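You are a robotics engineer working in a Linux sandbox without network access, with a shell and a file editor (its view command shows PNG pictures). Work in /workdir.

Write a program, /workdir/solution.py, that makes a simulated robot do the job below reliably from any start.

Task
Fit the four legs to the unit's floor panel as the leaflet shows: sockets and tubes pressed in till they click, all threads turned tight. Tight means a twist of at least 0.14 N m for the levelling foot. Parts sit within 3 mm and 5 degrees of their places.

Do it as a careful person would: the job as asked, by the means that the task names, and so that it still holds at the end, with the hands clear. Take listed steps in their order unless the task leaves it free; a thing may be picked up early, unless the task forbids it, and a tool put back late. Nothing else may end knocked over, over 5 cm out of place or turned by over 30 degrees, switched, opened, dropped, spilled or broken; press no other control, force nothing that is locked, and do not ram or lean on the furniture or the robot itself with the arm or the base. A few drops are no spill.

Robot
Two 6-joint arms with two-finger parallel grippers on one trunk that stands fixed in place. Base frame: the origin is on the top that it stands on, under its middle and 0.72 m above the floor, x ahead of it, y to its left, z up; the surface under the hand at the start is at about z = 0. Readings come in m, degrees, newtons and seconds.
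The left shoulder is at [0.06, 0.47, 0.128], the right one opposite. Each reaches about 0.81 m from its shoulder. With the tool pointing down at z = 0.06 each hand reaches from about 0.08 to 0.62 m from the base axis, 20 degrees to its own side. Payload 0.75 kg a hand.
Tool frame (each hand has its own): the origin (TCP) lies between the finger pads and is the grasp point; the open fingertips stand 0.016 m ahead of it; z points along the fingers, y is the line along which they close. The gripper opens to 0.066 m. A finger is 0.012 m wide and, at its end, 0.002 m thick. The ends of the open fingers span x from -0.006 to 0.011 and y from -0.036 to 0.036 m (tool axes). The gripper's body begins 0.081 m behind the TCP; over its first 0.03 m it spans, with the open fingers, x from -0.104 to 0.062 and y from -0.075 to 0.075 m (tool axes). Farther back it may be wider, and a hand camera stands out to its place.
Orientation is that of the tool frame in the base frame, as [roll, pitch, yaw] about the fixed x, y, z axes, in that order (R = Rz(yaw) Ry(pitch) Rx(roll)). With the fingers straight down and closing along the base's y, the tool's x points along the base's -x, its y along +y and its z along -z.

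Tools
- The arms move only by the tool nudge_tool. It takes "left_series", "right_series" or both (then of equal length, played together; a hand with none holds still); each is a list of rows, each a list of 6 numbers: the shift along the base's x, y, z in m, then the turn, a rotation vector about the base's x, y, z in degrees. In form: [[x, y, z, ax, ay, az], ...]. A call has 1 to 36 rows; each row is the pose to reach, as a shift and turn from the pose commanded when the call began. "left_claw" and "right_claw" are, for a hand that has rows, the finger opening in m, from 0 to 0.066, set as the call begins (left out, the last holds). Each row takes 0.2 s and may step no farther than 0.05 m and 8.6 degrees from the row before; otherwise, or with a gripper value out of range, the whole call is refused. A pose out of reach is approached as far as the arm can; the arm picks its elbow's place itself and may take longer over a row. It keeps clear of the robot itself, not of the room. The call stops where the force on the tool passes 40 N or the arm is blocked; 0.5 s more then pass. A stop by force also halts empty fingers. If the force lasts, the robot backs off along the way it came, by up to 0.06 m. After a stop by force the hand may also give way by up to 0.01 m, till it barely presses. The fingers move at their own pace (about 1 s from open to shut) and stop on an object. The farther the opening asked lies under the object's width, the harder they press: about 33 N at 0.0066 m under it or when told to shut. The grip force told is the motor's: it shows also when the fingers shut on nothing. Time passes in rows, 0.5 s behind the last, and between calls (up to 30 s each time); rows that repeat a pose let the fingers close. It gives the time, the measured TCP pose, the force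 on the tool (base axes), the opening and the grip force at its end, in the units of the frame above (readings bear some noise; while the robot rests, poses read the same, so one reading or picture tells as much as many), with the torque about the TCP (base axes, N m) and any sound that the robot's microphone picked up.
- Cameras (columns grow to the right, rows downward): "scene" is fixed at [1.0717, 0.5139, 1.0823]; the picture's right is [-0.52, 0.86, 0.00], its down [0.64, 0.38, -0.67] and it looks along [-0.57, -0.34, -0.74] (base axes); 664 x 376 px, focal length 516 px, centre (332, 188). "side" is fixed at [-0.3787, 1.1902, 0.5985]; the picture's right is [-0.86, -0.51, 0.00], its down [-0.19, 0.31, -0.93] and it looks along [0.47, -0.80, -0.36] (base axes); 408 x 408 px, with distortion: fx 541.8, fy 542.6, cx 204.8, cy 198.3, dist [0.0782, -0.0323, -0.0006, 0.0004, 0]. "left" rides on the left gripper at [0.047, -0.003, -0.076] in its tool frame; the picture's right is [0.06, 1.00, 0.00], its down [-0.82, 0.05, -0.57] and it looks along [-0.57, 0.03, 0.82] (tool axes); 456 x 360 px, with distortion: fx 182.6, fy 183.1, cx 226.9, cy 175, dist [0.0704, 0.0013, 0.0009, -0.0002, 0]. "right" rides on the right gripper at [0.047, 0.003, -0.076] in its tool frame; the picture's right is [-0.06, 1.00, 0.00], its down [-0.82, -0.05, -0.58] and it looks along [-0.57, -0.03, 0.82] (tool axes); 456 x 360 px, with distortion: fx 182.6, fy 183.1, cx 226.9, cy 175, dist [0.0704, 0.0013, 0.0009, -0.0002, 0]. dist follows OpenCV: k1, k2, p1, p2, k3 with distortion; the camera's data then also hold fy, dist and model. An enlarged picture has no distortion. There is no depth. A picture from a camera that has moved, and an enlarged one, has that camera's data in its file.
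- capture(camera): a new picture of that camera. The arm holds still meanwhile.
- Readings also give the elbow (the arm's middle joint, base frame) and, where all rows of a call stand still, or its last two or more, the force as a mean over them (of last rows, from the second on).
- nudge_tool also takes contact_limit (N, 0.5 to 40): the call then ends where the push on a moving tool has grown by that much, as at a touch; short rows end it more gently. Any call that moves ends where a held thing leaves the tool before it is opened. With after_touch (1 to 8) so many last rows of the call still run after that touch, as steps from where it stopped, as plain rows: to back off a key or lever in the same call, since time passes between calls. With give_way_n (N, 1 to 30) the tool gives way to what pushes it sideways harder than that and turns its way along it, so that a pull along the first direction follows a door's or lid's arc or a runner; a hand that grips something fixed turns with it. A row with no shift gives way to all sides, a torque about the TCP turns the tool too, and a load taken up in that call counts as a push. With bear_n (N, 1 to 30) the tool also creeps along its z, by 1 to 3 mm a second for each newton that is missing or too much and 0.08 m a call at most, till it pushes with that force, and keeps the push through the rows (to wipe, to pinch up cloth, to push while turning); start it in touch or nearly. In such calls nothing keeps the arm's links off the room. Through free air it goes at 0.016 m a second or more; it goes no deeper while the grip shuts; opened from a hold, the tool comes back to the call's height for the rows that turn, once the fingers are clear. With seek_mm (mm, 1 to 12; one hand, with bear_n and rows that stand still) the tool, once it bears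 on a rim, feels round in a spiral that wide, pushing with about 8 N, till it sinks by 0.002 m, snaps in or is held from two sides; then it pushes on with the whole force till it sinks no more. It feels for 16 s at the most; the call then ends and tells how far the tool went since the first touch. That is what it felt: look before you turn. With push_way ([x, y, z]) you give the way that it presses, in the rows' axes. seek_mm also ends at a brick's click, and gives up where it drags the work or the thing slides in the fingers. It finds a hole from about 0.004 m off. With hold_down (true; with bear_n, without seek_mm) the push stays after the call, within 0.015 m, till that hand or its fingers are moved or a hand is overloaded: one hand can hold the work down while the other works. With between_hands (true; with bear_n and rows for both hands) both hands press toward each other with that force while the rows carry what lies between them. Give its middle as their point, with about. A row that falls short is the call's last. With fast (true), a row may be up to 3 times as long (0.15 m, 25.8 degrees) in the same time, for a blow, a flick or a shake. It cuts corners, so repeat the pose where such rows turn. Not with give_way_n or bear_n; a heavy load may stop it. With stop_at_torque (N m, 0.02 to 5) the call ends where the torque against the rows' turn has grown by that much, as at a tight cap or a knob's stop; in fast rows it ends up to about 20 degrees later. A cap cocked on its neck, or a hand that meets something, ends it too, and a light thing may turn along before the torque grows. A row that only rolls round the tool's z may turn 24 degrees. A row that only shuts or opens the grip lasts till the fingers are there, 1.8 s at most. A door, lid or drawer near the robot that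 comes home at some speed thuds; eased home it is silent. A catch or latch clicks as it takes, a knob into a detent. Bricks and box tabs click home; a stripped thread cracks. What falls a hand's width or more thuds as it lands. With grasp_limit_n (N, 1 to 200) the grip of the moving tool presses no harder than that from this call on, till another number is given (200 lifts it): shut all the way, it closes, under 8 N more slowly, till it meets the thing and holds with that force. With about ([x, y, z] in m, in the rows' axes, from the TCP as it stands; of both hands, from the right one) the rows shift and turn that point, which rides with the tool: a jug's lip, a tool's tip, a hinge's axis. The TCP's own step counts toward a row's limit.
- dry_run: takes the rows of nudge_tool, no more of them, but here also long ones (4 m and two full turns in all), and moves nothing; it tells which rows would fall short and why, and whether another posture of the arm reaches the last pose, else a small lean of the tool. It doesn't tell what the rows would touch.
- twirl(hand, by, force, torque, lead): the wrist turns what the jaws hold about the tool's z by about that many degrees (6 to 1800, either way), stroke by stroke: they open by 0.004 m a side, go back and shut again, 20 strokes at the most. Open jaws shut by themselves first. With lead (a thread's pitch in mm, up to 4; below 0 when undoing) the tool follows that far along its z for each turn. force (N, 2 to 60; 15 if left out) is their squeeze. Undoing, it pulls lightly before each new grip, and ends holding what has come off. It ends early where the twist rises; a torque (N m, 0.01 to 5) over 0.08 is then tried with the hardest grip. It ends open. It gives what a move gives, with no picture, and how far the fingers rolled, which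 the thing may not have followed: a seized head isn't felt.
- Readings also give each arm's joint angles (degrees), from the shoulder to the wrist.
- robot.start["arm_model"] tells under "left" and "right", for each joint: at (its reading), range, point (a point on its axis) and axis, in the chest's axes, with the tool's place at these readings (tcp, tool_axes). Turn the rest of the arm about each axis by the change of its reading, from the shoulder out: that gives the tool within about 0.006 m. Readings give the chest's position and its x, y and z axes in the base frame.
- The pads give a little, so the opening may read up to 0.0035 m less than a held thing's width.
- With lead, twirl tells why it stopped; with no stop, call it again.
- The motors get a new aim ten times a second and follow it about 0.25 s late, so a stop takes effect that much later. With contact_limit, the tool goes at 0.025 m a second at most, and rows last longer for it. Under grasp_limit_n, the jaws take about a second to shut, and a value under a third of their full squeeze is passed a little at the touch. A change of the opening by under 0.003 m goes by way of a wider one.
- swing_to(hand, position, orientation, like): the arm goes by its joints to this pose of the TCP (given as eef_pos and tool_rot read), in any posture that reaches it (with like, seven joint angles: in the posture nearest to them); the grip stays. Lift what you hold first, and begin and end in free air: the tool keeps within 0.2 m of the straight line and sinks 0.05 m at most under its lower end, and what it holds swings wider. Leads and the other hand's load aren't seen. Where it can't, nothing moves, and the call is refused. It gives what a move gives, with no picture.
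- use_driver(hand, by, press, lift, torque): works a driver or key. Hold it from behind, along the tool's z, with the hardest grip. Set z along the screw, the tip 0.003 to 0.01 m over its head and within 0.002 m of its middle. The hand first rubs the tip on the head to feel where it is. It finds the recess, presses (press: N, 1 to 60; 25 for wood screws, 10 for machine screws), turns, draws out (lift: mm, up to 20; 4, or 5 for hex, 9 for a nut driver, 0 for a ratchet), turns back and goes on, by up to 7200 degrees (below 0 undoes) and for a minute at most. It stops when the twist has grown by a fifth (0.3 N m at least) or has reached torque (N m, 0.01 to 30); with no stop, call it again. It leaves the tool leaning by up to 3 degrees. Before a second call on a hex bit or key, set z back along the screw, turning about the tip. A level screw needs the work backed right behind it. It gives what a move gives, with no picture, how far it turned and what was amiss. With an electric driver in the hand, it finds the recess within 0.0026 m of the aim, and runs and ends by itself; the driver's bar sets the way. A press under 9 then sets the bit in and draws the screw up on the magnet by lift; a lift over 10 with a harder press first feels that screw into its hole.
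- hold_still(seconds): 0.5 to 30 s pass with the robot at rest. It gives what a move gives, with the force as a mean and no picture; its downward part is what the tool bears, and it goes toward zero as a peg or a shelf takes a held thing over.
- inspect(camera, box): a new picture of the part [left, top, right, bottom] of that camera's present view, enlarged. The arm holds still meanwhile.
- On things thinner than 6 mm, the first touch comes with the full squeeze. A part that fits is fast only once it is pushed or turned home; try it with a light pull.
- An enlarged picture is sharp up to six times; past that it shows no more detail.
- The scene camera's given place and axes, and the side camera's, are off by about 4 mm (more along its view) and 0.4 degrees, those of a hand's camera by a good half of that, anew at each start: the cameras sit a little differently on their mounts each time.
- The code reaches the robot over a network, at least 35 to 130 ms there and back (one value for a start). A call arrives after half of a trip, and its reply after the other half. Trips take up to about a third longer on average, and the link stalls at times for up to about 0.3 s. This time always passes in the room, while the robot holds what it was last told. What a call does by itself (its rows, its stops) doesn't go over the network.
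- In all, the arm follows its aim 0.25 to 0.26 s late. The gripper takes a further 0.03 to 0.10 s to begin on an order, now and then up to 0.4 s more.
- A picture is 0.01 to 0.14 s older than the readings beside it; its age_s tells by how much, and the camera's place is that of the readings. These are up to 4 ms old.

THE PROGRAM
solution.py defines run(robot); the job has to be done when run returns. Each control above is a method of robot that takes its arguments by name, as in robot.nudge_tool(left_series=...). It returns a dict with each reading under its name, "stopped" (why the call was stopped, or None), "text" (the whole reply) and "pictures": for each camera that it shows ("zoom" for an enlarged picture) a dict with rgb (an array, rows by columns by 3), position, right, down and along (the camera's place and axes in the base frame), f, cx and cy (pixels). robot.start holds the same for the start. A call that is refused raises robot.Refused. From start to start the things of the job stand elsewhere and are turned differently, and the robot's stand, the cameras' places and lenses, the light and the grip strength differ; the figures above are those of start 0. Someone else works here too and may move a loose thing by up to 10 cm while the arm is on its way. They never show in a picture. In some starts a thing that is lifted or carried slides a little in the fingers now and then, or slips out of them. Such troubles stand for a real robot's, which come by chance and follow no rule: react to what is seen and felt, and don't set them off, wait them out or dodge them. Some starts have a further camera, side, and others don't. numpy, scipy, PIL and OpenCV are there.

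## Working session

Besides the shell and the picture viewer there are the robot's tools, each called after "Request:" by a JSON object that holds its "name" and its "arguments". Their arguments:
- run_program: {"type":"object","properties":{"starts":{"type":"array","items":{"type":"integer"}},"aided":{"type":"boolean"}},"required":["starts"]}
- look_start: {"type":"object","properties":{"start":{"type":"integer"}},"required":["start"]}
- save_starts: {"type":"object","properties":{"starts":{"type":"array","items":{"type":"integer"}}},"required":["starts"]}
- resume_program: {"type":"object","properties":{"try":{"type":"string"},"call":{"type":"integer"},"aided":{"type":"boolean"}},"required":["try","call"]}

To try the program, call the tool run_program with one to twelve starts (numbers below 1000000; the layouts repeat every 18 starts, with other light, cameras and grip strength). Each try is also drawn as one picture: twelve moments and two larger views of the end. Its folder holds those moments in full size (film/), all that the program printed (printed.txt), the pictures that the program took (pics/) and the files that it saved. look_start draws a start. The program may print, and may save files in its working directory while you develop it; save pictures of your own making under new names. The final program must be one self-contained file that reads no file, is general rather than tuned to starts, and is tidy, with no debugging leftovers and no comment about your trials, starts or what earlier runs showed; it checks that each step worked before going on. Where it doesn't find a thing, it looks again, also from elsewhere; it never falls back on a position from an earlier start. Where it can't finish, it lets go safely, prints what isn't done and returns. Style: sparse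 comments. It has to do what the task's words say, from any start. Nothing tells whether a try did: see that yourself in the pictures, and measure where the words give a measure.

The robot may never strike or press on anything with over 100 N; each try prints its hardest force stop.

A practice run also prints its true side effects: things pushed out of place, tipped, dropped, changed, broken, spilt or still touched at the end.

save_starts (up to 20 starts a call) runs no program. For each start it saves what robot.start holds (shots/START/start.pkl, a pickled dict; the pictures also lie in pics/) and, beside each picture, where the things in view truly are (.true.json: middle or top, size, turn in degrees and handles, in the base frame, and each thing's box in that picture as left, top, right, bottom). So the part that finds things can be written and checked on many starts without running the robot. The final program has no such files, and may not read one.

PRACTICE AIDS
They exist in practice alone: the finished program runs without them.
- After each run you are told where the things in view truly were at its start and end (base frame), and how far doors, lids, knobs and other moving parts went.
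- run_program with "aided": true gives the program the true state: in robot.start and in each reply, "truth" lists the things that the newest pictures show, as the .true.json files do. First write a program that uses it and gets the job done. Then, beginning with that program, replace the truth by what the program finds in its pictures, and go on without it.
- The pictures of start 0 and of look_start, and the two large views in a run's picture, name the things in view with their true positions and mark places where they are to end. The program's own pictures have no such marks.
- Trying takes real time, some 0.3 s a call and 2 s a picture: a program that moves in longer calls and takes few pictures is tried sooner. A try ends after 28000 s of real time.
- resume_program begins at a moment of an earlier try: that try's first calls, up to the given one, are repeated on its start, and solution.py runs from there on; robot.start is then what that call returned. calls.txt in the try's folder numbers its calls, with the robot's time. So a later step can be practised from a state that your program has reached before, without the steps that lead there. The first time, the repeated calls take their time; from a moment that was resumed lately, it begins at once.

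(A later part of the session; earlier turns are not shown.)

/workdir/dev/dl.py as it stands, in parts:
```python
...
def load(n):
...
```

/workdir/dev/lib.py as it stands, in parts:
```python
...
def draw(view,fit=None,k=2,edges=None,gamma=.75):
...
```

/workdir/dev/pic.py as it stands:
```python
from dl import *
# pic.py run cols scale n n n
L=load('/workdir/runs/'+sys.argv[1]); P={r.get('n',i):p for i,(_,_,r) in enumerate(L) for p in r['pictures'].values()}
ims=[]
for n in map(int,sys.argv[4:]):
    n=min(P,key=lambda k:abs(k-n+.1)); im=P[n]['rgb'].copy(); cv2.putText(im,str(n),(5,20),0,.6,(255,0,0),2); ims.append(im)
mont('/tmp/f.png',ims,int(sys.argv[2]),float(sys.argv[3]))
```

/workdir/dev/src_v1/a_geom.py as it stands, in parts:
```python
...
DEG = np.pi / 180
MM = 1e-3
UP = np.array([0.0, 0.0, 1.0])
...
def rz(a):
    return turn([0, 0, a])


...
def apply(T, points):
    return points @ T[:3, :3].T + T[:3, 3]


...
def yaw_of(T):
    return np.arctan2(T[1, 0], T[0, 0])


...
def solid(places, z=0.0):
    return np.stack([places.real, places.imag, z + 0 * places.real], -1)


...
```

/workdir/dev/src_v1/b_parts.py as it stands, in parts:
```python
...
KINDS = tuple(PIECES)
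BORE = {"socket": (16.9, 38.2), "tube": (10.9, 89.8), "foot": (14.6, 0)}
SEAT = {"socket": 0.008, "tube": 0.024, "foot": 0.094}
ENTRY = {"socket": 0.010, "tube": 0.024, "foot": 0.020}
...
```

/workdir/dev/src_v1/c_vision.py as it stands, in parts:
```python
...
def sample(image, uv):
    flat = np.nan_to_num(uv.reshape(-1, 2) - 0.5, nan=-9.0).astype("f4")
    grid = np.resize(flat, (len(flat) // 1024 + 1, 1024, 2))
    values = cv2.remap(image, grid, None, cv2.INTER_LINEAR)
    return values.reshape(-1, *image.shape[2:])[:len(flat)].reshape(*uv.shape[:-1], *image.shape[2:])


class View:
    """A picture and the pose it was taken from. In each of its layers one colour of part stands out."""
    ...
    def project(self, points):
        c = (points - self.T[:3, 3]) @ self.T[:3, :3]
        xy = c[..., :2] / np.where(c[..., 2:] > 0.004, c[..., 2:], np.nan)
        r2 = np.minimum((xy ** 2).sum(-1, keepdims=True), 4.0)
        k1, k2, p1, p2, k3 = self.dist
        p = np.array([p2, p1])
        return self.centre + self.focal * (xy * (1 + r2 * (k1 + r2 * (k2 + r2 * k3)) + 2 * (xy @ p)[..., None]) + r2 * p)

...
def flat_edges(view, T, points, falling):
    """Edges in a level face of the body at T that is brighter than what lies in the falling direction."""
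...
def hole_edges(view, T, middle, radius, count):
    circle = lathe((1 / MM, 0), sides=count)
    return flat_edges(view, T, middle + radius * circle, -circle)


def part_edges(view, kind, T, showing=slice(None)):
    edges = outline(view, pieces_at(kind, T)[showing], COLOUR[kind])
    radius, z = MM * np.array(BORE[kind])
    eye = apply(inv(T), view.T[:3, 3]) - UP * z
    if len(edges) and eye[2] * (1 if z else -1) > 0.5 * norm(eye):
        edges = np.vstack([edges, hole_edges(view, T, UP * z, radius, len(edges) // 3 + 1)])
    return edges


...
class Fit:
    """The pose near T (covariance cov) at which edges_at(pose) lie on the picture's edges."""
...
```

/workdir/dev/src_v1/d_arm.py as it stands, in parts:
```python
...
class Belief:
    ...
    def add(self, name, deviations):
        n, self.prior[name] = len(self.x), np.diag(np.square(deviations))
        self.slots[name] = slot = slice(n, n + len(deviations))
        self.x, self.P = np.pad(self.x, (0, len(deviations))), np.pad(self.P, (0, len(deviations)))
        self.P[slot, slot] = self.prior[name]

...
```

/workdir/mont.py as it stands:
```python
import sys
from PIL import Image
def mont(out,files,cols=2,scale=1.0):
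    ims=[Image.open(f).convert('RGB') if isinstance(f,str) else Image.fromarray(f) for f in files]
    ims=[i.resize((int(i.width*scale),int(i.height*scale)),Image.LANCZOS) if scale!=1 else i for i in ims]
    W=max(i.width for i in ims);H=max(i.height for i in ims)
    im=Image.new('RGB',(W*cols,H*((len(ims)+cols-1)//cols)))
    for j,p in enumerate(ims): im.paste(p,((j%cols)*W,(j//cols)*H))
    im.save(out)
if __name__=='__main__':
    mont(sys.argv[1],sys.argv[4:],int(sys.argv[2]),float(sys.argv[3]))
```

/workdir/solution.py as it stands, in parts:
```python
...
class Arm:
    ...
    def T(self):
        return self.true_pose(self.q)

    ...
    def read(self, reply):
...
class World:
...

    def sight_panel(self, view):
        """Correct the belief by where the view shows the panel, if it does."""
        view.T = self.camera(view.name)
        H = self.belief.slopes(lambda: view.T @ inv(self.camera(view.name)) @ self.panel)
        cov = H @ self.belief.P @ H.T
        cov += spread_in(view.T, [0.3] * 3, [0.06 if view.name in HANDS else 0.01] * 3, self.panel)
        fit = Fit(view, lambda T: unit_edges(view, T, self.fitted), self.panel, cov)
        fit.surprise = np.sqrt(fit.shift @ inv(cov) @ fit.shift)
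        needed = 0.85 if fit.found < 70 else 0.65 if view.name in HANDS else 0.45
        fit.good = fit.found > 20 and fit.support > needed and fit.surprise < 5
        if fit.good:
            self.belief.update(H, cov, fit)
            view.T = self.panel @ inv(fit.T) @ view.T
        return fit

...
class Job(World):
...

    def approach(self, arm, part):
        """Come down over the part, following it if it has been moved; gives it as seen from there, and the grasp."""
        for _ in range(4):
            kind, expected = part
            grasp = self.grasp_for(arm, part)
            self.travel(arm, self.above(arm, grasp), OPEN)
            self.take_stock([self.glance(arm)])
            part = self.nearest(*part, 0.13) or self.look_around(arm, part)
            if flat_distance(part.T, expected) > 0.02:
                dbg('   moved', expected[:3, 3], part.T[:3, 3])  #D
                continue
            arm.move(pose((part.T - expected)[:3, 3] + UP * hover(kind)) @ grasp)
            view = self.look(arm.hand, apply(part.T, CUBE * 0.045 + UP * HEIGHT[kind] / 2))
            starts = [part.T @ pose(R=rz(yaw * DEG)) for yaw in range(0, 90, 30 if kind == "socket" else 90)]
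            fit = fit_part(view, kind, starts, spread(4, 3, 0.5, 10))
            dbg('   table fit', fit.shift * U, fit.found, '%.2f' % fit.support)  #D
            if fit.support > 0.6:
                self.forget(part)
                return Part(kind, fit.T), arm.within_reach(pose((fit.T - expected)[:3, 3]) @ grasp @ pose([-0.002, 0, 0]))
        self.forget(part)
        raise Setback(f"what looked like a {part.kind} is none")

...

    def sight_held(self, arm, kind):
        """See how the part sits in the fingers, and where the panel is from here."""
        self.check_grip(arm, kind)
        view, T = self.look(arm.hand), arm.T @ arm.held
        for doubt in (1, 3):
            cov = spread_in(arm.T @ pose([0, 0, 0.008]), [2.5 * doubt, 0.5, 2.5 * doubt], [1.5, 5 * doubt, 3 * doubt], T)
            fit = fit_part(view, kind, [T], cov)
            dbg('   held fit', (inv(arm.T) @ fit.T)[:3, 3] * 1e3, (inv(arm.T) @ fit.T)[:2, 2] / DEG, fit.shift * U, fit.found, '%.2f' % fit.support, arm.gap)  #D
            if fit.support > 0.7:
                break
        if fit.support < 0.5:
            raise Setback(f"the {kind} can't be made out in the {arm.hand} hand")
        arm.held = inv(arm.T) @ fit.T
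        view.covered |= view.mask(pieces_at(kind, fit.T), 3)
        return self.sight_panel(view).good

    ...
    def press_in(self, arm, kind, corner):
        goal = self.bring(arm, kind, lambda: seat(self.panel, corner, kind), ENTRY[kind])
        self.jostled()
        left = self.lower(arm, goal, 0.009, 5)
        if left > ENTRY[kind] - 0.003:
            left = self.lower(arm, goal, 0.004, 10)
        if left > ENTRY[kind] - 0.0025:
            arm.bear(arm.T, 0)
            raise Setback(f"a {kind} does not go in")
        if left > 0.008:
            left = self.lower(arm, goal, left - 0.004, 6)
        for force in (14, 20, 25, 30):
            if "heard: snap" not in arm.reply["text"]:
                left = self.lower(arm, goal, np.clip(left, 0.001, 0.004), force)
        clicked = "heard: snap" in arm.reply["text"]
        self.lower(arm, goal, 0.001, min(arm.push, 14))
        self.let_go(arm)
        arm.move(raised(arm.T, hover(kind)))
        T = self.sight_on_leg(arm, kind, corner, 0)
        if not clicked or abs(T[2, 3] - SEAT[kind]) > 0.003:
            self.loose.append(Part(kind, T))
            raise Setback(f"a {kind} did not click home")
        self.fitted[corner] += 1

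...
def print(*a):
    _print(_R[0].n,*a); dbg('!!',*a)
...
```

```bash
cd /workdir; for r in runs/014*; do echo $r; cat $r/printed.txt; done; grep -h "held fit" runs/01[34]*/dbg.txt | cut -c1-150 | awk 'NR%3==0' | head -50
```

```text
runs/014_start20
126 Setback: the socket is not in the right hand
136 Setback: the socket is not in the right hand
515 [3, 3, 3, 3]
runs/014_start22
146 Setback: the left arm was stopped: out of reach
155 Setback: the left arm was stopped: out of reach
523 [3, 3, 3, 3]
runs/014_start24
575 [3, 3, 3, 3]
runs/014_start26
571 [3, 3, 3, 3]
runs/014_start27
592 [3, 3, 3, 3]
runs/014_start28
502 [3, 3, 3, 3]
runs/014_start30
521 [3, 3, 3, 3]
runs/014_start33
478 [3, 3, 3, 3]
139    held fit [ 1.74  0.02 34.56] [ 0.08 -0.45] [ 0.26 -0.13 -0.22 -0.27 -0.18 -0.15] 144 1.00 0.0418
182    held fit [ 3.46  0.33 46.9 ] [-0.14  0.05] [-0.48 -0.12 -0.04  0.02  0.14 -0.56] 113 0.98 0.0332
244    held fit [ 2.06 -0.32 33.13] [-1.33  0.02] [-0.68  0.53  0.1   0.76  0.8   0.2 ] 113 1.00 0.0535
439    held fit [ 4.42 -0.16 33.74] [-1.88  0.36] [-0.94  0.7   0.34  0.57  1.67 -0.07] 116 0.99 0.0535
109    held fit [ 3.14  0.24 34.45] [-0.16 -0.05] [-0.28  0.02 -0.29 -0.21 -0.62 -0.16] 130 1.00 0.0412
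186    held fit [ 1.66 -0.31 46.14] [ 0.32 -0.05] [-0.1  -0.4   0.31 -0.11 -0.26  0.53] 109 0.93 0.0335
250    held fit [ 2.36 -0.28 32.64] [-1.52  0.07] [-0.56  0.3   0.07  1.04  0.89  0.57] 114 1.00 0.053
463    held fit [ 6.09  0.39 31.18] [-2.4  -0.55] [-2.31 -2.15  3.51 -0.92  1.49 -1.05] 110 0.97 0.0518
121    held fit [ 1.31  0.24 37.69] [ 0.14 -0.07] [ 0.19  0.15  0.01  0.18 -0.26 -0.3 ] 137 1.00 0.0406
160    held fit [ 5.92  1.26 37.15] [-21.17  -0.84] [ 1.05  1.15 -2.78 16.15  6.96 -3.48] 68 0.46 0.041
200    held fit [ 3.21  0.01 49.49] [-0.29  0.15] [ 0.03 -0.21 -0.36 -0.01 -0.05  0.27] 113 0.92 0.0331
263    held fit [ 1.58  0.41 33.98] [-0.79 -0.58] [ 0.48 -0.92  0.36  0.12 -0.8  -0.49] 108 0.89 0.0534
451    held fit [ 0.87 -0.04 34.09] [1.41 0.67] [ 0.59  1.21 -0.76  1.71 -1.42 -0.34] 112 1.00 0.053
92    held fit [ 2.41 -0.09 35.28] [0.06 0.04] [ 0.35 -0.02 -0.48 -0.   -0.35 -0.11] 156 0.99 0.0411
158    held fit [ 3.59 -0.31 45.51] [ 0.01 -0.04] [-0.4   0.04  0.48  0.11 -0.29  0.79] 107 0.90 0.0337
220    held fit [ 1.38  0.08 46.52] [ 0.34 -0.06] [-0.28  0.11  0.18  0.    0.28  0.62] 104 0.91 0.0337
381    held fit [ 2.42 -0.63 36.69] [-1.21  0.92] [-0.65  0.69 -0.28  0.8   0.89  0.33] 109 0.90 0.0537
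89    held fit [-0.56  0.2  33.48] [2.39 0.75] [ 0.45  0.64  0.15  1.23 -2.2  -0.03] 127 0.98 0.0409
157    held fit [ 3.   -0.02 47.48] [ 0.15 -0.34] [ 0.07 -0.69 -0.54 -0.11 -0.24  0.05] 116 0.96 0.0337
224    held fit [ 0.74  0.46 49.37] [0.21 0.05] [-1.47  0.18  0.04 -0.01  0.43 -0.58] 102 0.88 0.0334
379    held fit [ 0.7  -0.41 33.44] [-0.71  0.55] [ 0.9  -1.13 -0.13 -0.33  0.55 -0.39] 107 0.95 0.0534
89    held fit [ 2.06 -0.54 34.05] [-0.38 -0.06] [-1.11 -1.01 -0.31 -0.32  0.4   0.28] 137 1.00 0.0409
162    held fit [ 3.45 -0.34 35.89] [-1.   -0.27] [ 0.1  -0.61  0.02  0.19 -0.15  3.2 ] 142 0.97 0.0417
206    held fit [ 0.39 -0.5  48.18] [-0.63 -0.02] [-0.65  0.35 -1.05  0.92  0.29 -4.1 ] 77 0.64 0.0334
276    held fit [ 3.54 -0.62 47.06] [-0.22  0.14] [-0.64 -0.13  0.79 -0.08  0.03  0.55] 100 0.82 0.0338
425    held fit [ 0.74 -0.11 31.88] [-0.96  0.34] [ 0.16  0.14 -0.06 -0.65 -0.66 -0.  ] 110 1.00 0.0534
68    held fit [ 1.89 -0.41 34.83] [0.2  0.01] [-0.4   0.1  -0.33  0.06  0.07 -0.21] 143 0.96 0.0413
131    held fit [-2.44 -0.01 35.2 ] [9.79 0.07] [-0.12 -0.   -0.29 -0.25  0.11 -0.27] 170 0.99 0.0416
200    held fit [ 1.75  0.19 48.2 ] [ 0.18 -0.09] [-0.11  0.23 -0.43  0.25  0.31 -0.05] 116 0.98 0.0336
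302    held fit [ 1.37  0.09 31.66] [-1.04 -0.05] [ 0.29  0.59  0.24 -0.09  0.98  0.23] 111 1.00 0.0534
76    held fit [ 2.27 -0.46 33.8 ] [0.14 0.25] [-0.5  -0.02 -0.36  0.08  0.23  0.11] 141 1.00 0.0412
142    held fit [ 3.29 -0.52 34.92] [0.   0.63] [-0.12 -0.5  -0.25 -0.4  -0.09  0.36] 152 1.00 0.0412
204    held fit [ 3.35 -0.08 48.48] [ 0.12 -0.35] [-0.18  0.09 -0.21  0.05 -0.2  -0.06] 112 0.97 0.0331
305    held fit [ 2.93 -0.44 34.22] [-1.72  0.42] [-1.03  0.98  0.22  1.5   0.63 -0.7 ] 118 1.00 0.0528
447    held fit [ 1.91 -0.08 34.82] [-1.47  0.06] [ 0.15  0.32  0.02 -0.81 -0.11  0.08] 108 0.96 0.0528
113    held fit [ 2.92 -0.52 36.23] [-0.32 -0.45] [-0.59 -0.21 -0.39  0.05  0.09  0.04] 147 1.00 0.0413
177    held fit [ 1.11 -0.58 49.12] [0.56 0.09] [-0.37 -0.52 -0.12 -0.   -0.35  1.05] 113 0.95 0.0333
238    held fit [ 3.35 -0.49 33.06] [-1.72  0.12] [-0.69  0.12  0.38  1.06  1.17  0.34] 115 1.00 0.0532
427    held fit [ 2.57  0.08 34.68] [-1.4   0.12] [-0.49 -1.15  0.69 -1.41  0.16  0.46] 117 1.00 0.0528
```

```bash
cd /workdir; cat runs/014_start27/dbg.txt | cut -c1-170 | sed -n '200,300p' | grep -v settle; cd dev; python3 pic.py 014_start27 3 1.0 290 350 420 295 433 446
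```

```text
427    near [-0.14  0.62 -1.82 -0.11 -0.1   0.13]
428    lower 1 [ 0.89  0.32 11.88  0.11 -0.16 -0.03] [0.7, 4.8, 7.2] 0.0534 []
433    on leg True [-1.42 -0.5   8.72  3.61 -3.31  0.09] 131 0.78
439    stroke 299 True [-0.01 -1.02 -0.57] [ 0.93 -0.91 -2.06] [-0.1, -1.8, -0.1] [0.25, -0.22, 0.11] 0.052 []
442    on leg True [-3.19 -0.11  7.    2.06 -2.93  0.1 ] 122 0.82
447    stroke 299 True [ 0.15 -0.12  1.15] [-1.04 -2.11 -0.75] [-2.1, -4.8, -0.1] [0.1, 0.19, 0.09] 0.0532 []
450    on leg True [-0.83  0.12  8.75  0.85  0.19  0.22] 103 0.79
454    stroke 299 True [0.53 0.05 0.51] [ 0.33 -0.24 -1.73] [-1.7, -5.3, 0.8] [0.14, -0.06, 0.11] 0.0534 []
457    on leg True [-0.95  0.38  6.27  0.27  0.63  0.07] 100 0.75
460    stroke 299 True [ 0.18 -0.32 -0.2 ] [ 0.91 -0.   -2.08] [0.7, -0.7, 0.9] [0.03, -0.09, 0.12] 0.0536 []
463    on leg True [-0.75  0.51  3.79  0.19  0.19 -0.11] 100 0.76
466    stroke 242 False [0.51 0.36 1.51] [ 1.49 -0.52 -0.  ] [-1.7, 0.1, 0.0] [0.17, -0.05, -0.37] 0.0539 ['stopped in row 18 (right hand): the torque grew by the amoun']
470    on leg True [ 2.25 -0.8  -0.93  0.21  2.63  0.03] 135 0.73
476    stroke 5 False [-0.8   0.22  1.76] [-0.87  0.25  1.73] [-0.4, 2.3, 0.5] [-0.14, 0.0, -0.08] 0.0536 ['stopped in row 8 (right hand): the torque grew by the amount']
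483    on leg True [ 1.19 -1.41  0.74  0.45 -0.9   0.14] 141 0.77
483 CK foot [ 0.25 -0.13] right 3 left t=901 wall=1470
484    option 0 cost 0.00 polar [60.39  0.39  0.03  0.    0.    0.  ]
488    table fit [ 0.62  0.88 -0.29 -0.73 -0.21 -2.05] 161 0.87
490    gripped 0.0536 [ 0.77 -0.19  1.28] 23.1
491    option 0 cost 0.03 polar [ 66.96   0.55   0.05 -34.48  -0.02  -0.75]
493    held fit [ 2.46  0.15 35.1 ] [-1.05 -0.16] [-0.23  0.03  0.18  0.25  0.66 -0.15] 117 1.00 0.0536
498    near [-0.05  0.13  0.29 -0.06  0.14  0.32]
499    lower 1 [ 0.56 -0.11  0.51  0.03 -0.09  0.07] [0.0, -2.2, 1.9] 0.0536 []
501 CK foot [0.27 0.03] left 3 left t=930 wall=1507
503    option 0 cost 0.14 polar [-64.16   0.49   0.05  60.     0.     0.  ]
507    table fit [ 0.87 -0.54 -0.45  0.19  0.47 -1.66] 174 0.93
510    gripped 0.0532 [0.08 0.35 0.37] 23.1
511    option 0 cost 0.20 polar [-46.     0.54   0.13 -75.47  -0.52  -0.03]
513    held fit [ 1.56 -0.59 36.35] [-7.39  1.27] [-0.77 -0.14 -1.98  6.58 -2.48  0.18] 114 0.88 0.0532
516    near [-0.31 -0.4  -0.63 -0.06 -0.05 -0.17]
517    lower 1 [-0.04 -0.55 12.32 -0.03 -0.01 -0.09] [9.5, -10.2, 4.2] 0.0532 []
525    on leg True [ 0.83  0.29 10.56  1.04 -0.91  0.19] 113 0.78
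528    stroke 180 True [-0.38 -0.38 -0.01] [-0.92 -0.37 -1.36] [10.0, -11.0, 6.8] [0.25, 0.33, 0.05] 0.0539 []
531    on leg True [ 0.6   0.18  9.35  1.14 -0.84  0.05] 107 0.78
534    stroke 179 True [-0.26 -0.06  0.68] [-1.1  -0.5  -0.35] [3.9, -5.3, 2.7] [0.16, 0.31, 0.08] 0.0539 []
537    on leg True [ 0.66  0.17  7.56  1.18 -0.83 -0.12] 107 0.79
540    stroke 179 True [-0.64 -0.13  1.19] [-0.69 -0.22 -0.2 ] [-8.0, 7.5, 0.1] [-0.16, -0.11, 0.11] 0.0539 []
543    on leg True [ 0.93  0.12  5.89  1.06 -0.77 -0.24] 112 0.81
547    stroke 179 True [ 0.5   0.31 -2.43] [-1.79  0.25 -3.69] [-6.6, 5.0, -0.8] [-0.15, 0.01, 0.14] 0.0522 []
550    on leg True [ 0.67 -0.42  4.46  1.66 -0.85  0.2 ] 110 0.81
556    stroke 179 True [ 0.54  0.47 -1.3 ] [-1.81  0.21 -3.7 ] [3.2, -4.7, 0.5] [-0.05, 0.08, 0.07] 0.0525 []
559    on leg True [ 0.86 -0.67  3.11  1.61 -0.73  0.02] 107 0.76
562    stroke 180 True [-1.09  0.02 -0.75] [-1.19 -0.13 -1.99] [3.1, -3.1, 0.3] [0.04, 0.09, 0.12] 0.0537 []
565    on leg True [ 0.89 -0.62  1.65  0.97 -0.88  0.01] 104 0.78
568    stroke 179 True [0.54 0.49 0.71] [-2.75 -0.18 -0.35] [-1.7, 0.5, 0.2] [0.0, 0.15, 0.11] 0.0537 []
571    on leg True [-0.02 -0.26  0.04  1.34 -1.02  0.28] 105 0.77
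574    stroke 179 False [-0.3   0.1  -2.45] [-0.34  0.09 -3.89] [3.3, -3.3, 2.1] [0.09, 0.12, -0.12] 0.0522 ['stopped in row 13 (left hand): the torque grew by the amount
578    on leg True [-1.54  0.8  -1.26  0.22  0.98  0.15] 148 0.79
584    stroke 7 False [0.12 0.23 2.06] [0.78 1.11 2.36] [2.2, -3.5, 2.2] [0.07, 0.17, 0.09] 0.0532 ['stopped in row 10 (left hand): the torque grew by the amount']
591    on leg True [-0.8   0.77 -2.04 -0.04  0.42  0.12] 143 0.78
592 !! [3, 3, 3, 3]
592 END wall=1783
```

View /tmp/f.png

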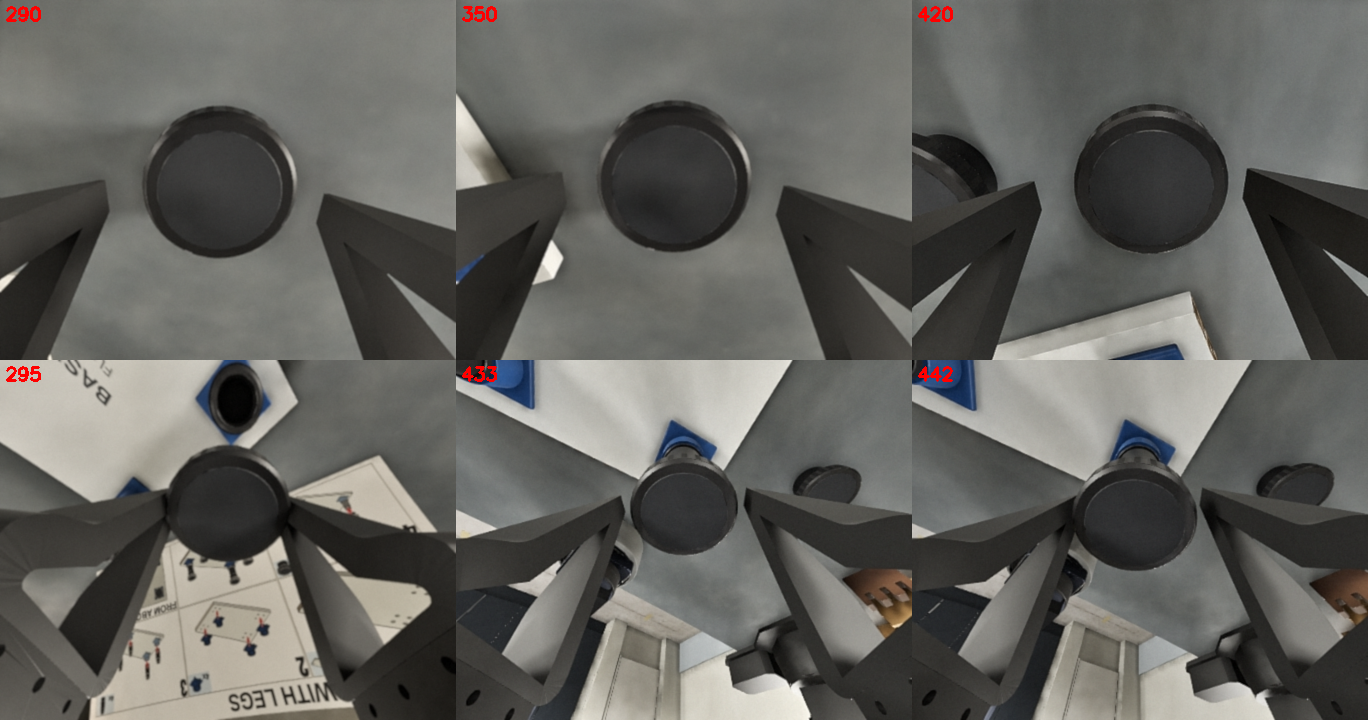

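```bash
cd /workdir/dev; cat > z1.py <<'E'
from dl import *
ims=[]
for run,n,c in (('014_start27',290,(220,180)),('014_start27',420,(238,180)),('014_start27',433,(228,145)),('014_start27',442,(225,150)),('014_start27',295,(228,145)),('014_start20',463,(228,145))):
    L=load('/workdir/runs/'+run); P={r.get('n',i):p for i,(_,_,r) in enumerate(L) for p in r['pictures'].values()}
    im=P[n]['rgb'][c[1]-90:c[1]+90,c[0]-90:c[0]+90]; ims.append(cv2.resize((255*(im/255.)**.6).astype('u1'),None,fx=2.6,fy=2.6,interpolation=cv2.INTER_CUBIC))
mont('/tmp/f.png',ims,3,1)
E
python3 z1.py
```

```text
(no output)
```

View /tmp/f.png

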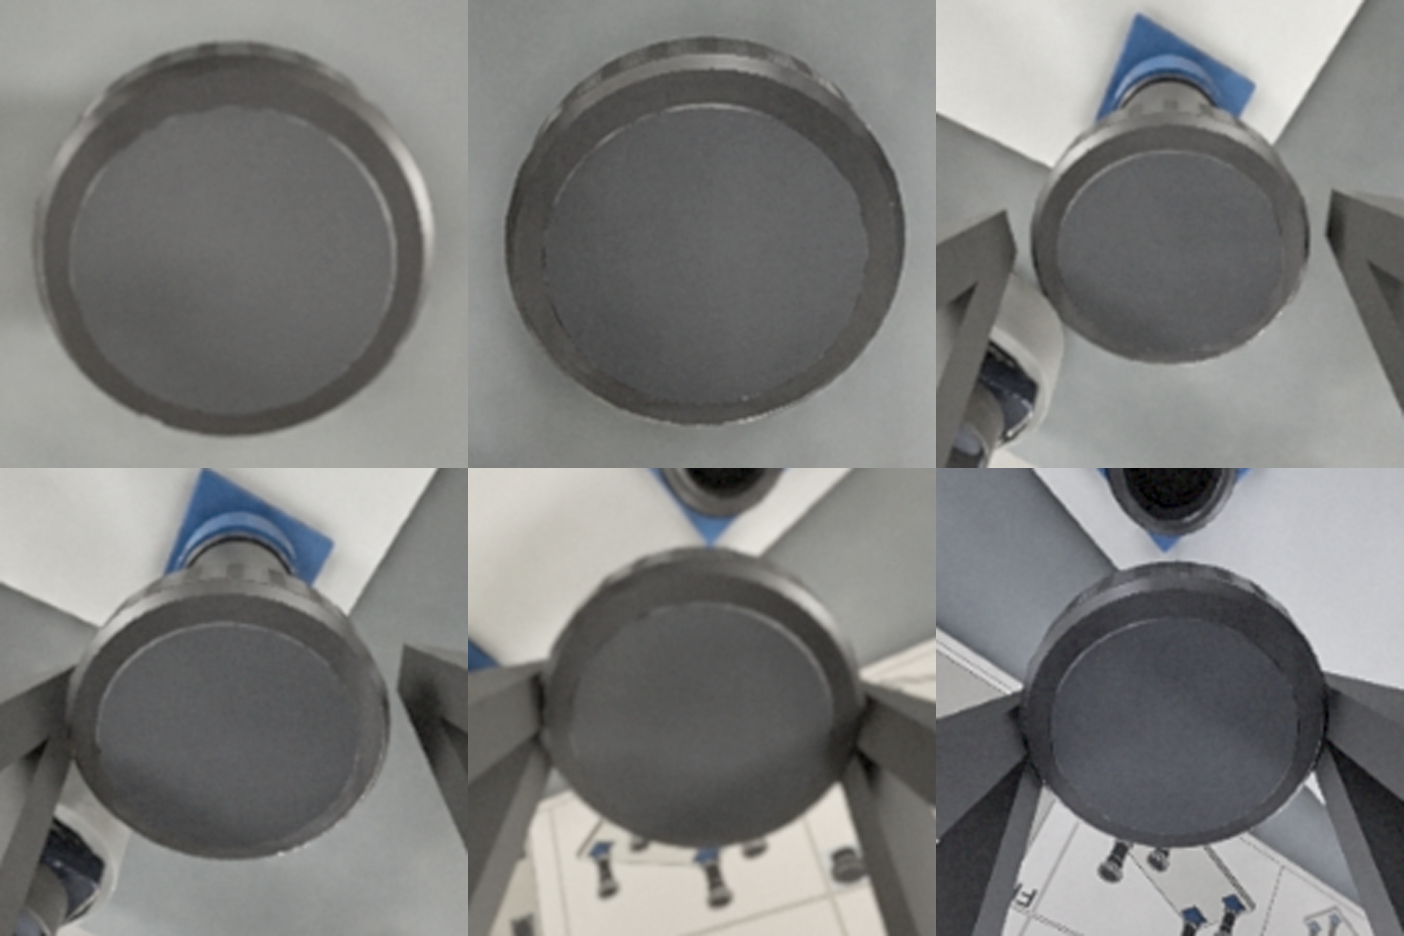

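```bash
cd /workdir/dev; cat > collect.py <<'E'
# collect.py run... : replay a run with its own solution.py, keep every part fit's inputs
from dl import *
import inspect, tempfile
class Replay:
    Refused=RuntimeError
    def __init__(s,L): s.L=L; s.start=L[0][2]; s.n=0
    def __getattr__(s,name):
        def g(**kw):
            s.n+=1; nm,k,r=s.L[s.n]
            assert nm==name,(s.n,nm,name)
            if 'refused' in r: raise RuntimeError(r['refused'])
            return r
        return g
for run in sys.argv[1:]:
    d='/workdir/runs/'+run; L=load(d); G={}
    exec(open(d+'/solution.py').read(),G); os.chdir(tempfile.mkdtemp())
    out=[]; R=Replay(L); init=G['Fit'].__init__
    def fi(s,view,edges_at,T,cov):
        init(s,view,edges_at,T,cov)
        fr=inspect.currentframe(); 
        while fr and fr.f_code.co_name not in('approach','sight_held','sight_on_leg','sight_panel'): fr=fr.f_back
        if fr.f_code.co_name=='sight_panel': return
        l=fr.f_locals; pic=list(L[R.n][2]['pictures'].values())[0]
        out.append(dict(run=run,n=R.n,what=fr.f_code.co_name,kind=l['kind'],pic=pic,VT=view.T.copy(),covered=cv2.imencode('.png',view.covered)[1],T=T,cov=cov,fit=s.T,support=s.support,hand=l['arm'].T,gap=l['arm'].gap,
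            seat=G['seat'](l['self'].panel,l['corner'],l['kind']) if 'corner' in l else None,truth=L[R.n][2].get('truth')))
    G['Fit'].__init__=fi; G['mark']=lambda *a:None
    try: G['run'](R)
    except Exception as e: print('ended',repr(e))
    pickle.dump(out,open('/workdir/dev/fits_%s.pkl'%run,'wb')); print(run,len(out))
E
export OMP_NUM_THREADS=1 OPENBLAS_NUM_THREADS=1; time (python3 collect.py 014_start27 014_start22 014_start24 014_start26 & python3 collect.py 014_start20 014_start28 014_start30 014_start33; wait)
```

```text
126 Setback: the socket is not in the right hand
136 Setback: the socket is not in the right hand
515 [3, 3, 3, 3]
014_start20 76
502 [3, 3, 3, 3]
014_start28 69
521 [3, 3, 3, 3]
014_start30 75
478 [3, 3, 3, 3]
014_start33 68
592 [3, 3, 3, 3]
014_start27 83
146 Setback: the left arm was stopped: out of reach
155 Setback: the left arm was stopped: out of reach
523 [3, 3, 3, 3]
014_start22 76
575 [3, 3, 3, 3]
014_start24 77
571 [3, 3, 3, 3]
014_start26 75
real	3m29.833s
user	6m38.830s
sys	0m3.767s
```

```bash
cd /workdir/dev; cat > ff.py <<'E'
from lib import *
def cases(kind=None,what=None):
    for f in sorted(glob.glob('/workdir/dev/fits_*.pkl')):
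        seen=set()
        for c in pickle.load(open(f,'rb')):
            if kind in(None,c['kind']) and what in(None,c['what']) and c['n'] not in seen:
                seen.add(c['n']); v=View(c['pic'],c['VT']); v.covered=cv2.imdecode(c['covered'],0); c['view']=v; yield c
E
cat > z2.py <<'E'
from ff import *
# unwrap the foot's top in the plane z=34.5
ims=[]
for c in cases('foot','approach'):
    if c['support']<.93: continue
    v=c['view']; T=c['fit']; eye=apply(inv(T),v.T[:3,3]); a0=np.arctan2(eye[1],eye[0])
    a=a0+np.linspace(-np.pi,np.pi,240); r=np.linspace(16,32,161)*MM
    P=solid(r[:,None]*np.exp(1j*a),.0345)
    g=sample(v.layers[...,0].copy(),v.project(apply(T,P))); ims.append(np.log(g+5))
print(len(ims),eye)
m=np.mean(ims,0); f=lambda m:cv2.resize(np.clip((m-3)/2*255,0,255).astype('u1'),None,fx=2,fy=2)
o=[np.dstack([f(x)]*3) for x in [m]+ims[::3][:5]]
for x in o:
    for rr in (20,25,27): x[(rr-16)*20,::8]=(255,0,0)
mont('/tmp/f.png',o,3,1)
d=np.gradient(m,axis=0)
for j in range(0,240,20):
    s=d[:,max(0,j-5):j+6].mean(1); print(j*1.5-180,[(round(16+i/10,1),round(s[i]*10,2)) for i in range(1,160) if abs(s[i])>.006 and abs(s[i])>=abs(s[max(0,i-4):i+5]).max()])
E
python3 z2.py | sed 's/np.float32//g'
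```

```text
12 [-0.013 -0.045  0.143]
-180.0 [(23.0, (-0.32)), (24.3, (0.06)), (26.9, (1.05))]
-150.0 [(22.9, (-0.31)), (27.0, (1.03))]
-120.0 [(22.6, (-0.45)), (27.1, (1.26))]
-90.0 [(22.2, (-0.48)), (26.1, (0.19)), (27.2, (1.52))]
-60.0 [(21.9, (-0.58)), (25.8, (0.34)), (27.3, (1.39))]
-30.0 [(21.8, (-0.64)), (25.7, (0.65)), (27.5, (0.45)), (28.5, (0.75))]
0.0 [(21.7, (-0.56)), (25.5, (0.5)), (27.0, (-0.12)), (27.6, (0.12)), (28.9, (1.46))]
30.0 [(21.8, (-0.6)), (25.5, (0.47)), (27.4, (0.67)), (28.4, (0.97))]
60.0 [(22.0, (-0.48)), (25.7, (0.64)), (27.3, (1.43))]
90.0 [(22.3, (-0.4)), (25.9, (0.42)), (27.2, (1.22))]
120.0 [(22.7, (-0.28)), (27.2, (0.91))]
150.0 [(22.9, (-0.29)), (27.0, (0.98))]
```

View /tmp/f.png

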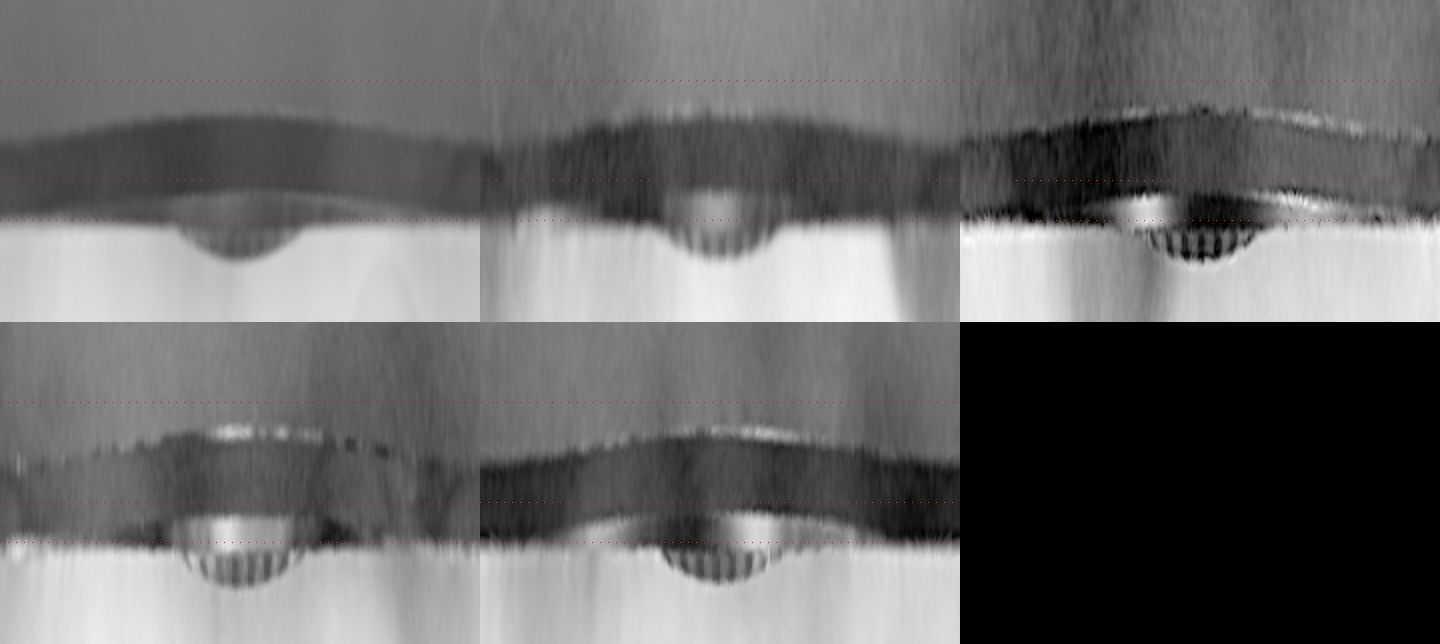

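```bash
cd /workdir; python3 - <<'E'
import re
p='src/b_parts.py'; s=open(p).read()
s=s.replace('''BORE = {"socket": (16.9, 38.2), "tube": (10.9, 89.8), "foot": (14.6, 0)}
''','''# Circles on the end faces: radius (below 0 where the inside is the brighter) and height
CIRCLES = {"socket": [(16.9, 38.2)], "tube": [(10.9, 89.8)], "foot": [(14.6, 0), (25.9, 36), (-22.05, 36)]}
''')
open(p,'w').write(s)
p='src/c_vision.py'; s=open(p).read()
s=s.replace('''    return flat_edges(view, T, middle + radius * circle, -circle)''','''    return flat_edges(view, T, middle + radius * circle, -circle)''')
s=s.replace('''    radius, z = MM * np.array(BORE[kind])
    eye = apply(inv(T), view.T[:3, 3]) - UP * z
    if len(edges) and eye[2] * (1 if z else -1) > 0.5 * norm(eye):
        edges = np.vstack([edges, hole_edges(view, T, UP * z, radius, len(edges) // 3 + 1)])
    return edges''','''    count = len(edges) // (2 if kind == "foot" else 3)
    for radius, z in MM * np.array(CIRCLES[kind]):
        eye = apply(inv(T), view.T[:3, 3]) - UP * z
        if count and eye[2] * (1 if z else -1) > 0.5 * norm(eye):
            edges = np.vstack([edges, hole_edges(view, T, UP * z, radius, count)])
    return edges''')
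open(p,'w').write(s)
E
cd dev; cat > z3.py <<'E'
from ff import *
for what in('approach','sight_held','sight_on_leg'):
    A=[];B=[]
    for c in cases('foot',what):
        v=c['view']; f=Fit(v,lambda T:part_edges(v,'foot',T),c['T'],c['cov'])
        ref=c['seat'] if what=='sight_on_leg' else c['T']
        Rh=rz(yaw_of(c['hand']))
        for o,T,s in((A,c['fit'],c['support']),(B,f.T,f.support)):
            top=apply(T,UP*.036)-apply(ref,UP*.036); z=top[2]
            if what=='sight_on_leg':
                t=min((t for t in c['truth'] if 'foot' in t['name']),key=lambda t:norm(t['centre'][:2]-ref[:2,3])); z=T[2,3]+.018-t['centre'][2]
            o.append([*(top@Rh)[:2]*1e3,z*1e3,*((T[:3,2]-ref[:3,2])@Rh)[:2]/DEG,s])
    for o in(A,B):
        o=np.array(o); print(what,len(o),o.mean(0).round(2),o.std(0).round(2),o.min(0).round(1),o.max(0).round(1))
E
python3 z3.py
```

```text
approach 36 [-0.44  0.12 -0.02 -0.35 -0.02  0.85] [1.55 1.14 1.32 0.26 0.27 0.16] [-5.3 -2.4 -4.7 -0.9 -0.6  0. ] [2.2 2.3 2.5 0.3 0.6 1. ]
approach 36 [-0.06  0.17  0.22 -0.36 -0.07  0.73] [1.16 1.16 0.38 0.3  0.15 0.15] [-1.6 -2.4 -0.8 -1.3 -0.4  0. ] [2.2 2.4 0.7 0.2 0.3 0.9]
sight_held 35 [-0.18  0.06  0.2  -0.65 -0.13  0.95] [1.2  0.3  1.16 1.71 0.55 0.06] [-4.9 -0.8 -2.2 -6.9 -1.4  0.8] [2.6 0.6 3.5 3.9 0.8 1. ]
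sight_held 35 [-0.02  0.07  0.11  0.09 -0.13  0.82] [0.85 0.29 1.12 0.68 0.47 0.1 ] [-1.5 -0.9 -0.7 -2.  -1.1  0.7] [2.3 0.5 3.8 1.1 0.8 1. ]
sight_on_leg 247 [ 0.26  0.17 -0.77 -0.13 -0.01  0.83] [1.19 0.85 1.   0.96 0.6  0.06] [-5.7 -2.2 -4.4 -4.9 -2.   0.6] [3.  3.4 0.8 1.8 1.8 0.9]
sight_on_leg 247 [ 0.56  0.16 -0.5   0.1  -0.    0.75] [0.92 0.84 0.66 0.49 0.5  0.08] [-1.6 -2.2 -2.8 -1.3 -1.6  0.5] [4.7 3.4 1.2 2.  1.7 0.9]
```

```bash
cd /workdir/dev; cat > z4.py <<'E'
from ff import *
ims=[]
for c in cases('foot','sight_on_leg'):
    v=c['view']; f=Fit(v,lambda T:part_edges(v,'foot',T),c['T'],c['cov']); ref=c['seat']; T=f.T; Rh=rz(yaw_of(c['hand']))
    top=apply(T,UP*.036)-apply(ref,UP*.036)
    t=min((t for t in c['truth'] if 'foot' in t['name']),key=lambda t:norm(t['centre'][:2]-ref[:2,3])); z=T[2,3]+.018-t['centre'][2]
    if norm(top[:2])>.003 or abs(z)>.002:
        print(c['run'],c['n'],(top@Rh)[:2]*1e3,round(z*1e3,1),'vs truth',((apply(T,UP*.018)-t['centre'])@Rh)[:2]*1e3,t['tilt'],round(f.support,2),c['cov'][0,0]**.5)
        im=draw(v,f,1); cv2.putText(im,c['run'][-2:]+' %d'%c['n'],(5,20),0,.6,(255,0,0),2); ims.append(im)
mont('/tmp/f.png',ims[:6],3,1)
E
python3 z4.py
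```

```text
014_start20 337 [2.683 2.715] -0.0 vs truth [ 3.729 -3.798] 2 0.72 0.001
014_start20 345 [2.179 3.07 ] -0.3 vs truth [ 3.709 -3.398] 2 0.75 0.001
014_start22 440 [-0.602  3.411] -0.3 vs truth [2.985 0.814] 2 0.6 0.001
014_start26 524 [4.601 0.777] -0.4 vs truth [1.805 1.706] 2 0.69 0.001
014_start26 533 [ 4.748 -0.05 ] -0.3 vs truth [0.841 1.177] 2 0.72 0.001
014_start26 542 [ 4.035 -1.211] -0.1 vs truth [0.89  0.946] 2 0.71 0.001
014_start26 548 [ 3.029 -1.823] 0.4 vs truth [1.999 1.752] 2 0.71 0.001
014_start27 379 [0.42 0.21] -2.1 vs truth [-0.953  2.982] 0 0.72 0.001
014_start27 394 [ 0.333 -0.079] -2.1 vs truth [-1.149  2.574] 0 0.73 0.001
014_start27 550 [0.708 1.113] -2.2 vs truth [-2.156  1.426] 0 0.69 0.001
014_start27 565 [0.488 1.127] -2.0 vs truth [-2.184  1.486] 0 0.67 0.001
014_start27 591 [0.527 0.802] -2.8 vs truth [ 1.086 -2.058] 1 0.57 0.001
```

View /tmp/f.png

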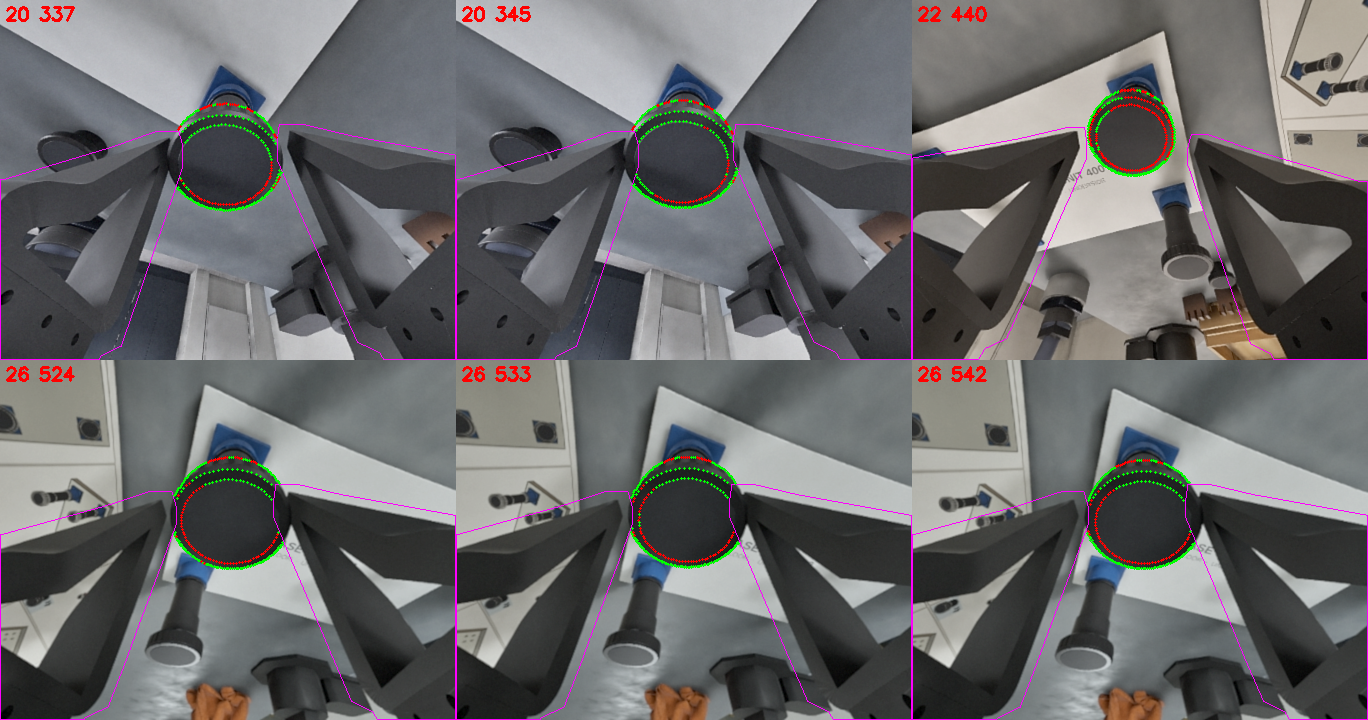

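```bash
cd /workdir/dev; cat > endchk.py <<'E'
from dl import *
def legs(L):
    "history of the true state of each leg"
    last={}
    for nm,k,r in L:
        tr=r.get('truth') or []
        P=[t for t in tr if 'panel' in t['name']]
        if not P or nm not in('capture','inspect','start'): continue
        P=P[0]; a=np.radians(P['turn']); R=np.array([[np.cos(a),-np.sin(a)],[np.sin(a),np.cos(a)]])
        for t in tr:
            for kind,z in(('socket',28),('tube',69),('foot',112)):
                if kind in t['name']:
                    p=(np.array(t['centre'][:2])-P['centre'][:2])@R*1e3
                    for c in([140,80],[80,140]):
                        e=p-np.sign(p)*c
                        if np.linalg.norm(e)<9 and abs(t['centre'][2]*1e3-z)<14: last.setdefault(tuple(np.sign(p).astype(int).tolist()),{}).setdefault(kind,[]).append((r.get('n'),round(np.linalg.norm(e)),round(t['centre'][2]*1e3-z),t['tilt']))
    return last
if __name__=='__main__':
  for run in sys.argv[1:]:
    L=pickle.load(open(run+'/log.pkl','rb'))
    if run==sys.argv[1]: print([t for t in L[0][2]['truth'] if 'panel' in t['name']])
    print(run)
    for c,h in legs(L).items():
        out=[]
        for kind in('socket','tube'):
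            x=h.get(kind,[]); out.append(kind[0]+' '+' '.join('%d:z%d/t%d'%(n,z,t) for i,(n,e,z,t) in enumerate(x) if i==0 or (z,t)!=x[i-1][2:]))
        print('  ',' | '.join(out),'| foot',h.get('foot',[0])[0],h.get('foot',[0])[-1])
E
python3 endchk.py ../runs/014*
```

```text
[{'name': 'unit floor panel', 'centre': [0.319, 0.052, 0.009], 'size': [0.364, 0.25, 0.018], 'yaw': -90.0, 'tilt': 0, 'foot_top_z': [0.0, 0.018]}]
../runs/014_start20Traceback (most recent call last):
  File "/workdir/dev/endchk.py", line 23, in <module>
    for c,h in legs(L).items():
               ~~~~^^^
  File "/workdir/dev/endchk.py", line 9, in legs
    P=P[0]; a=np.radians(P['turn']); R=np.array([[np.cos(a),-np.sin(a)],[np.sin(a),np.cos(a)]])
                         ~^^^^^^^^
KeyError: 'turn'
```

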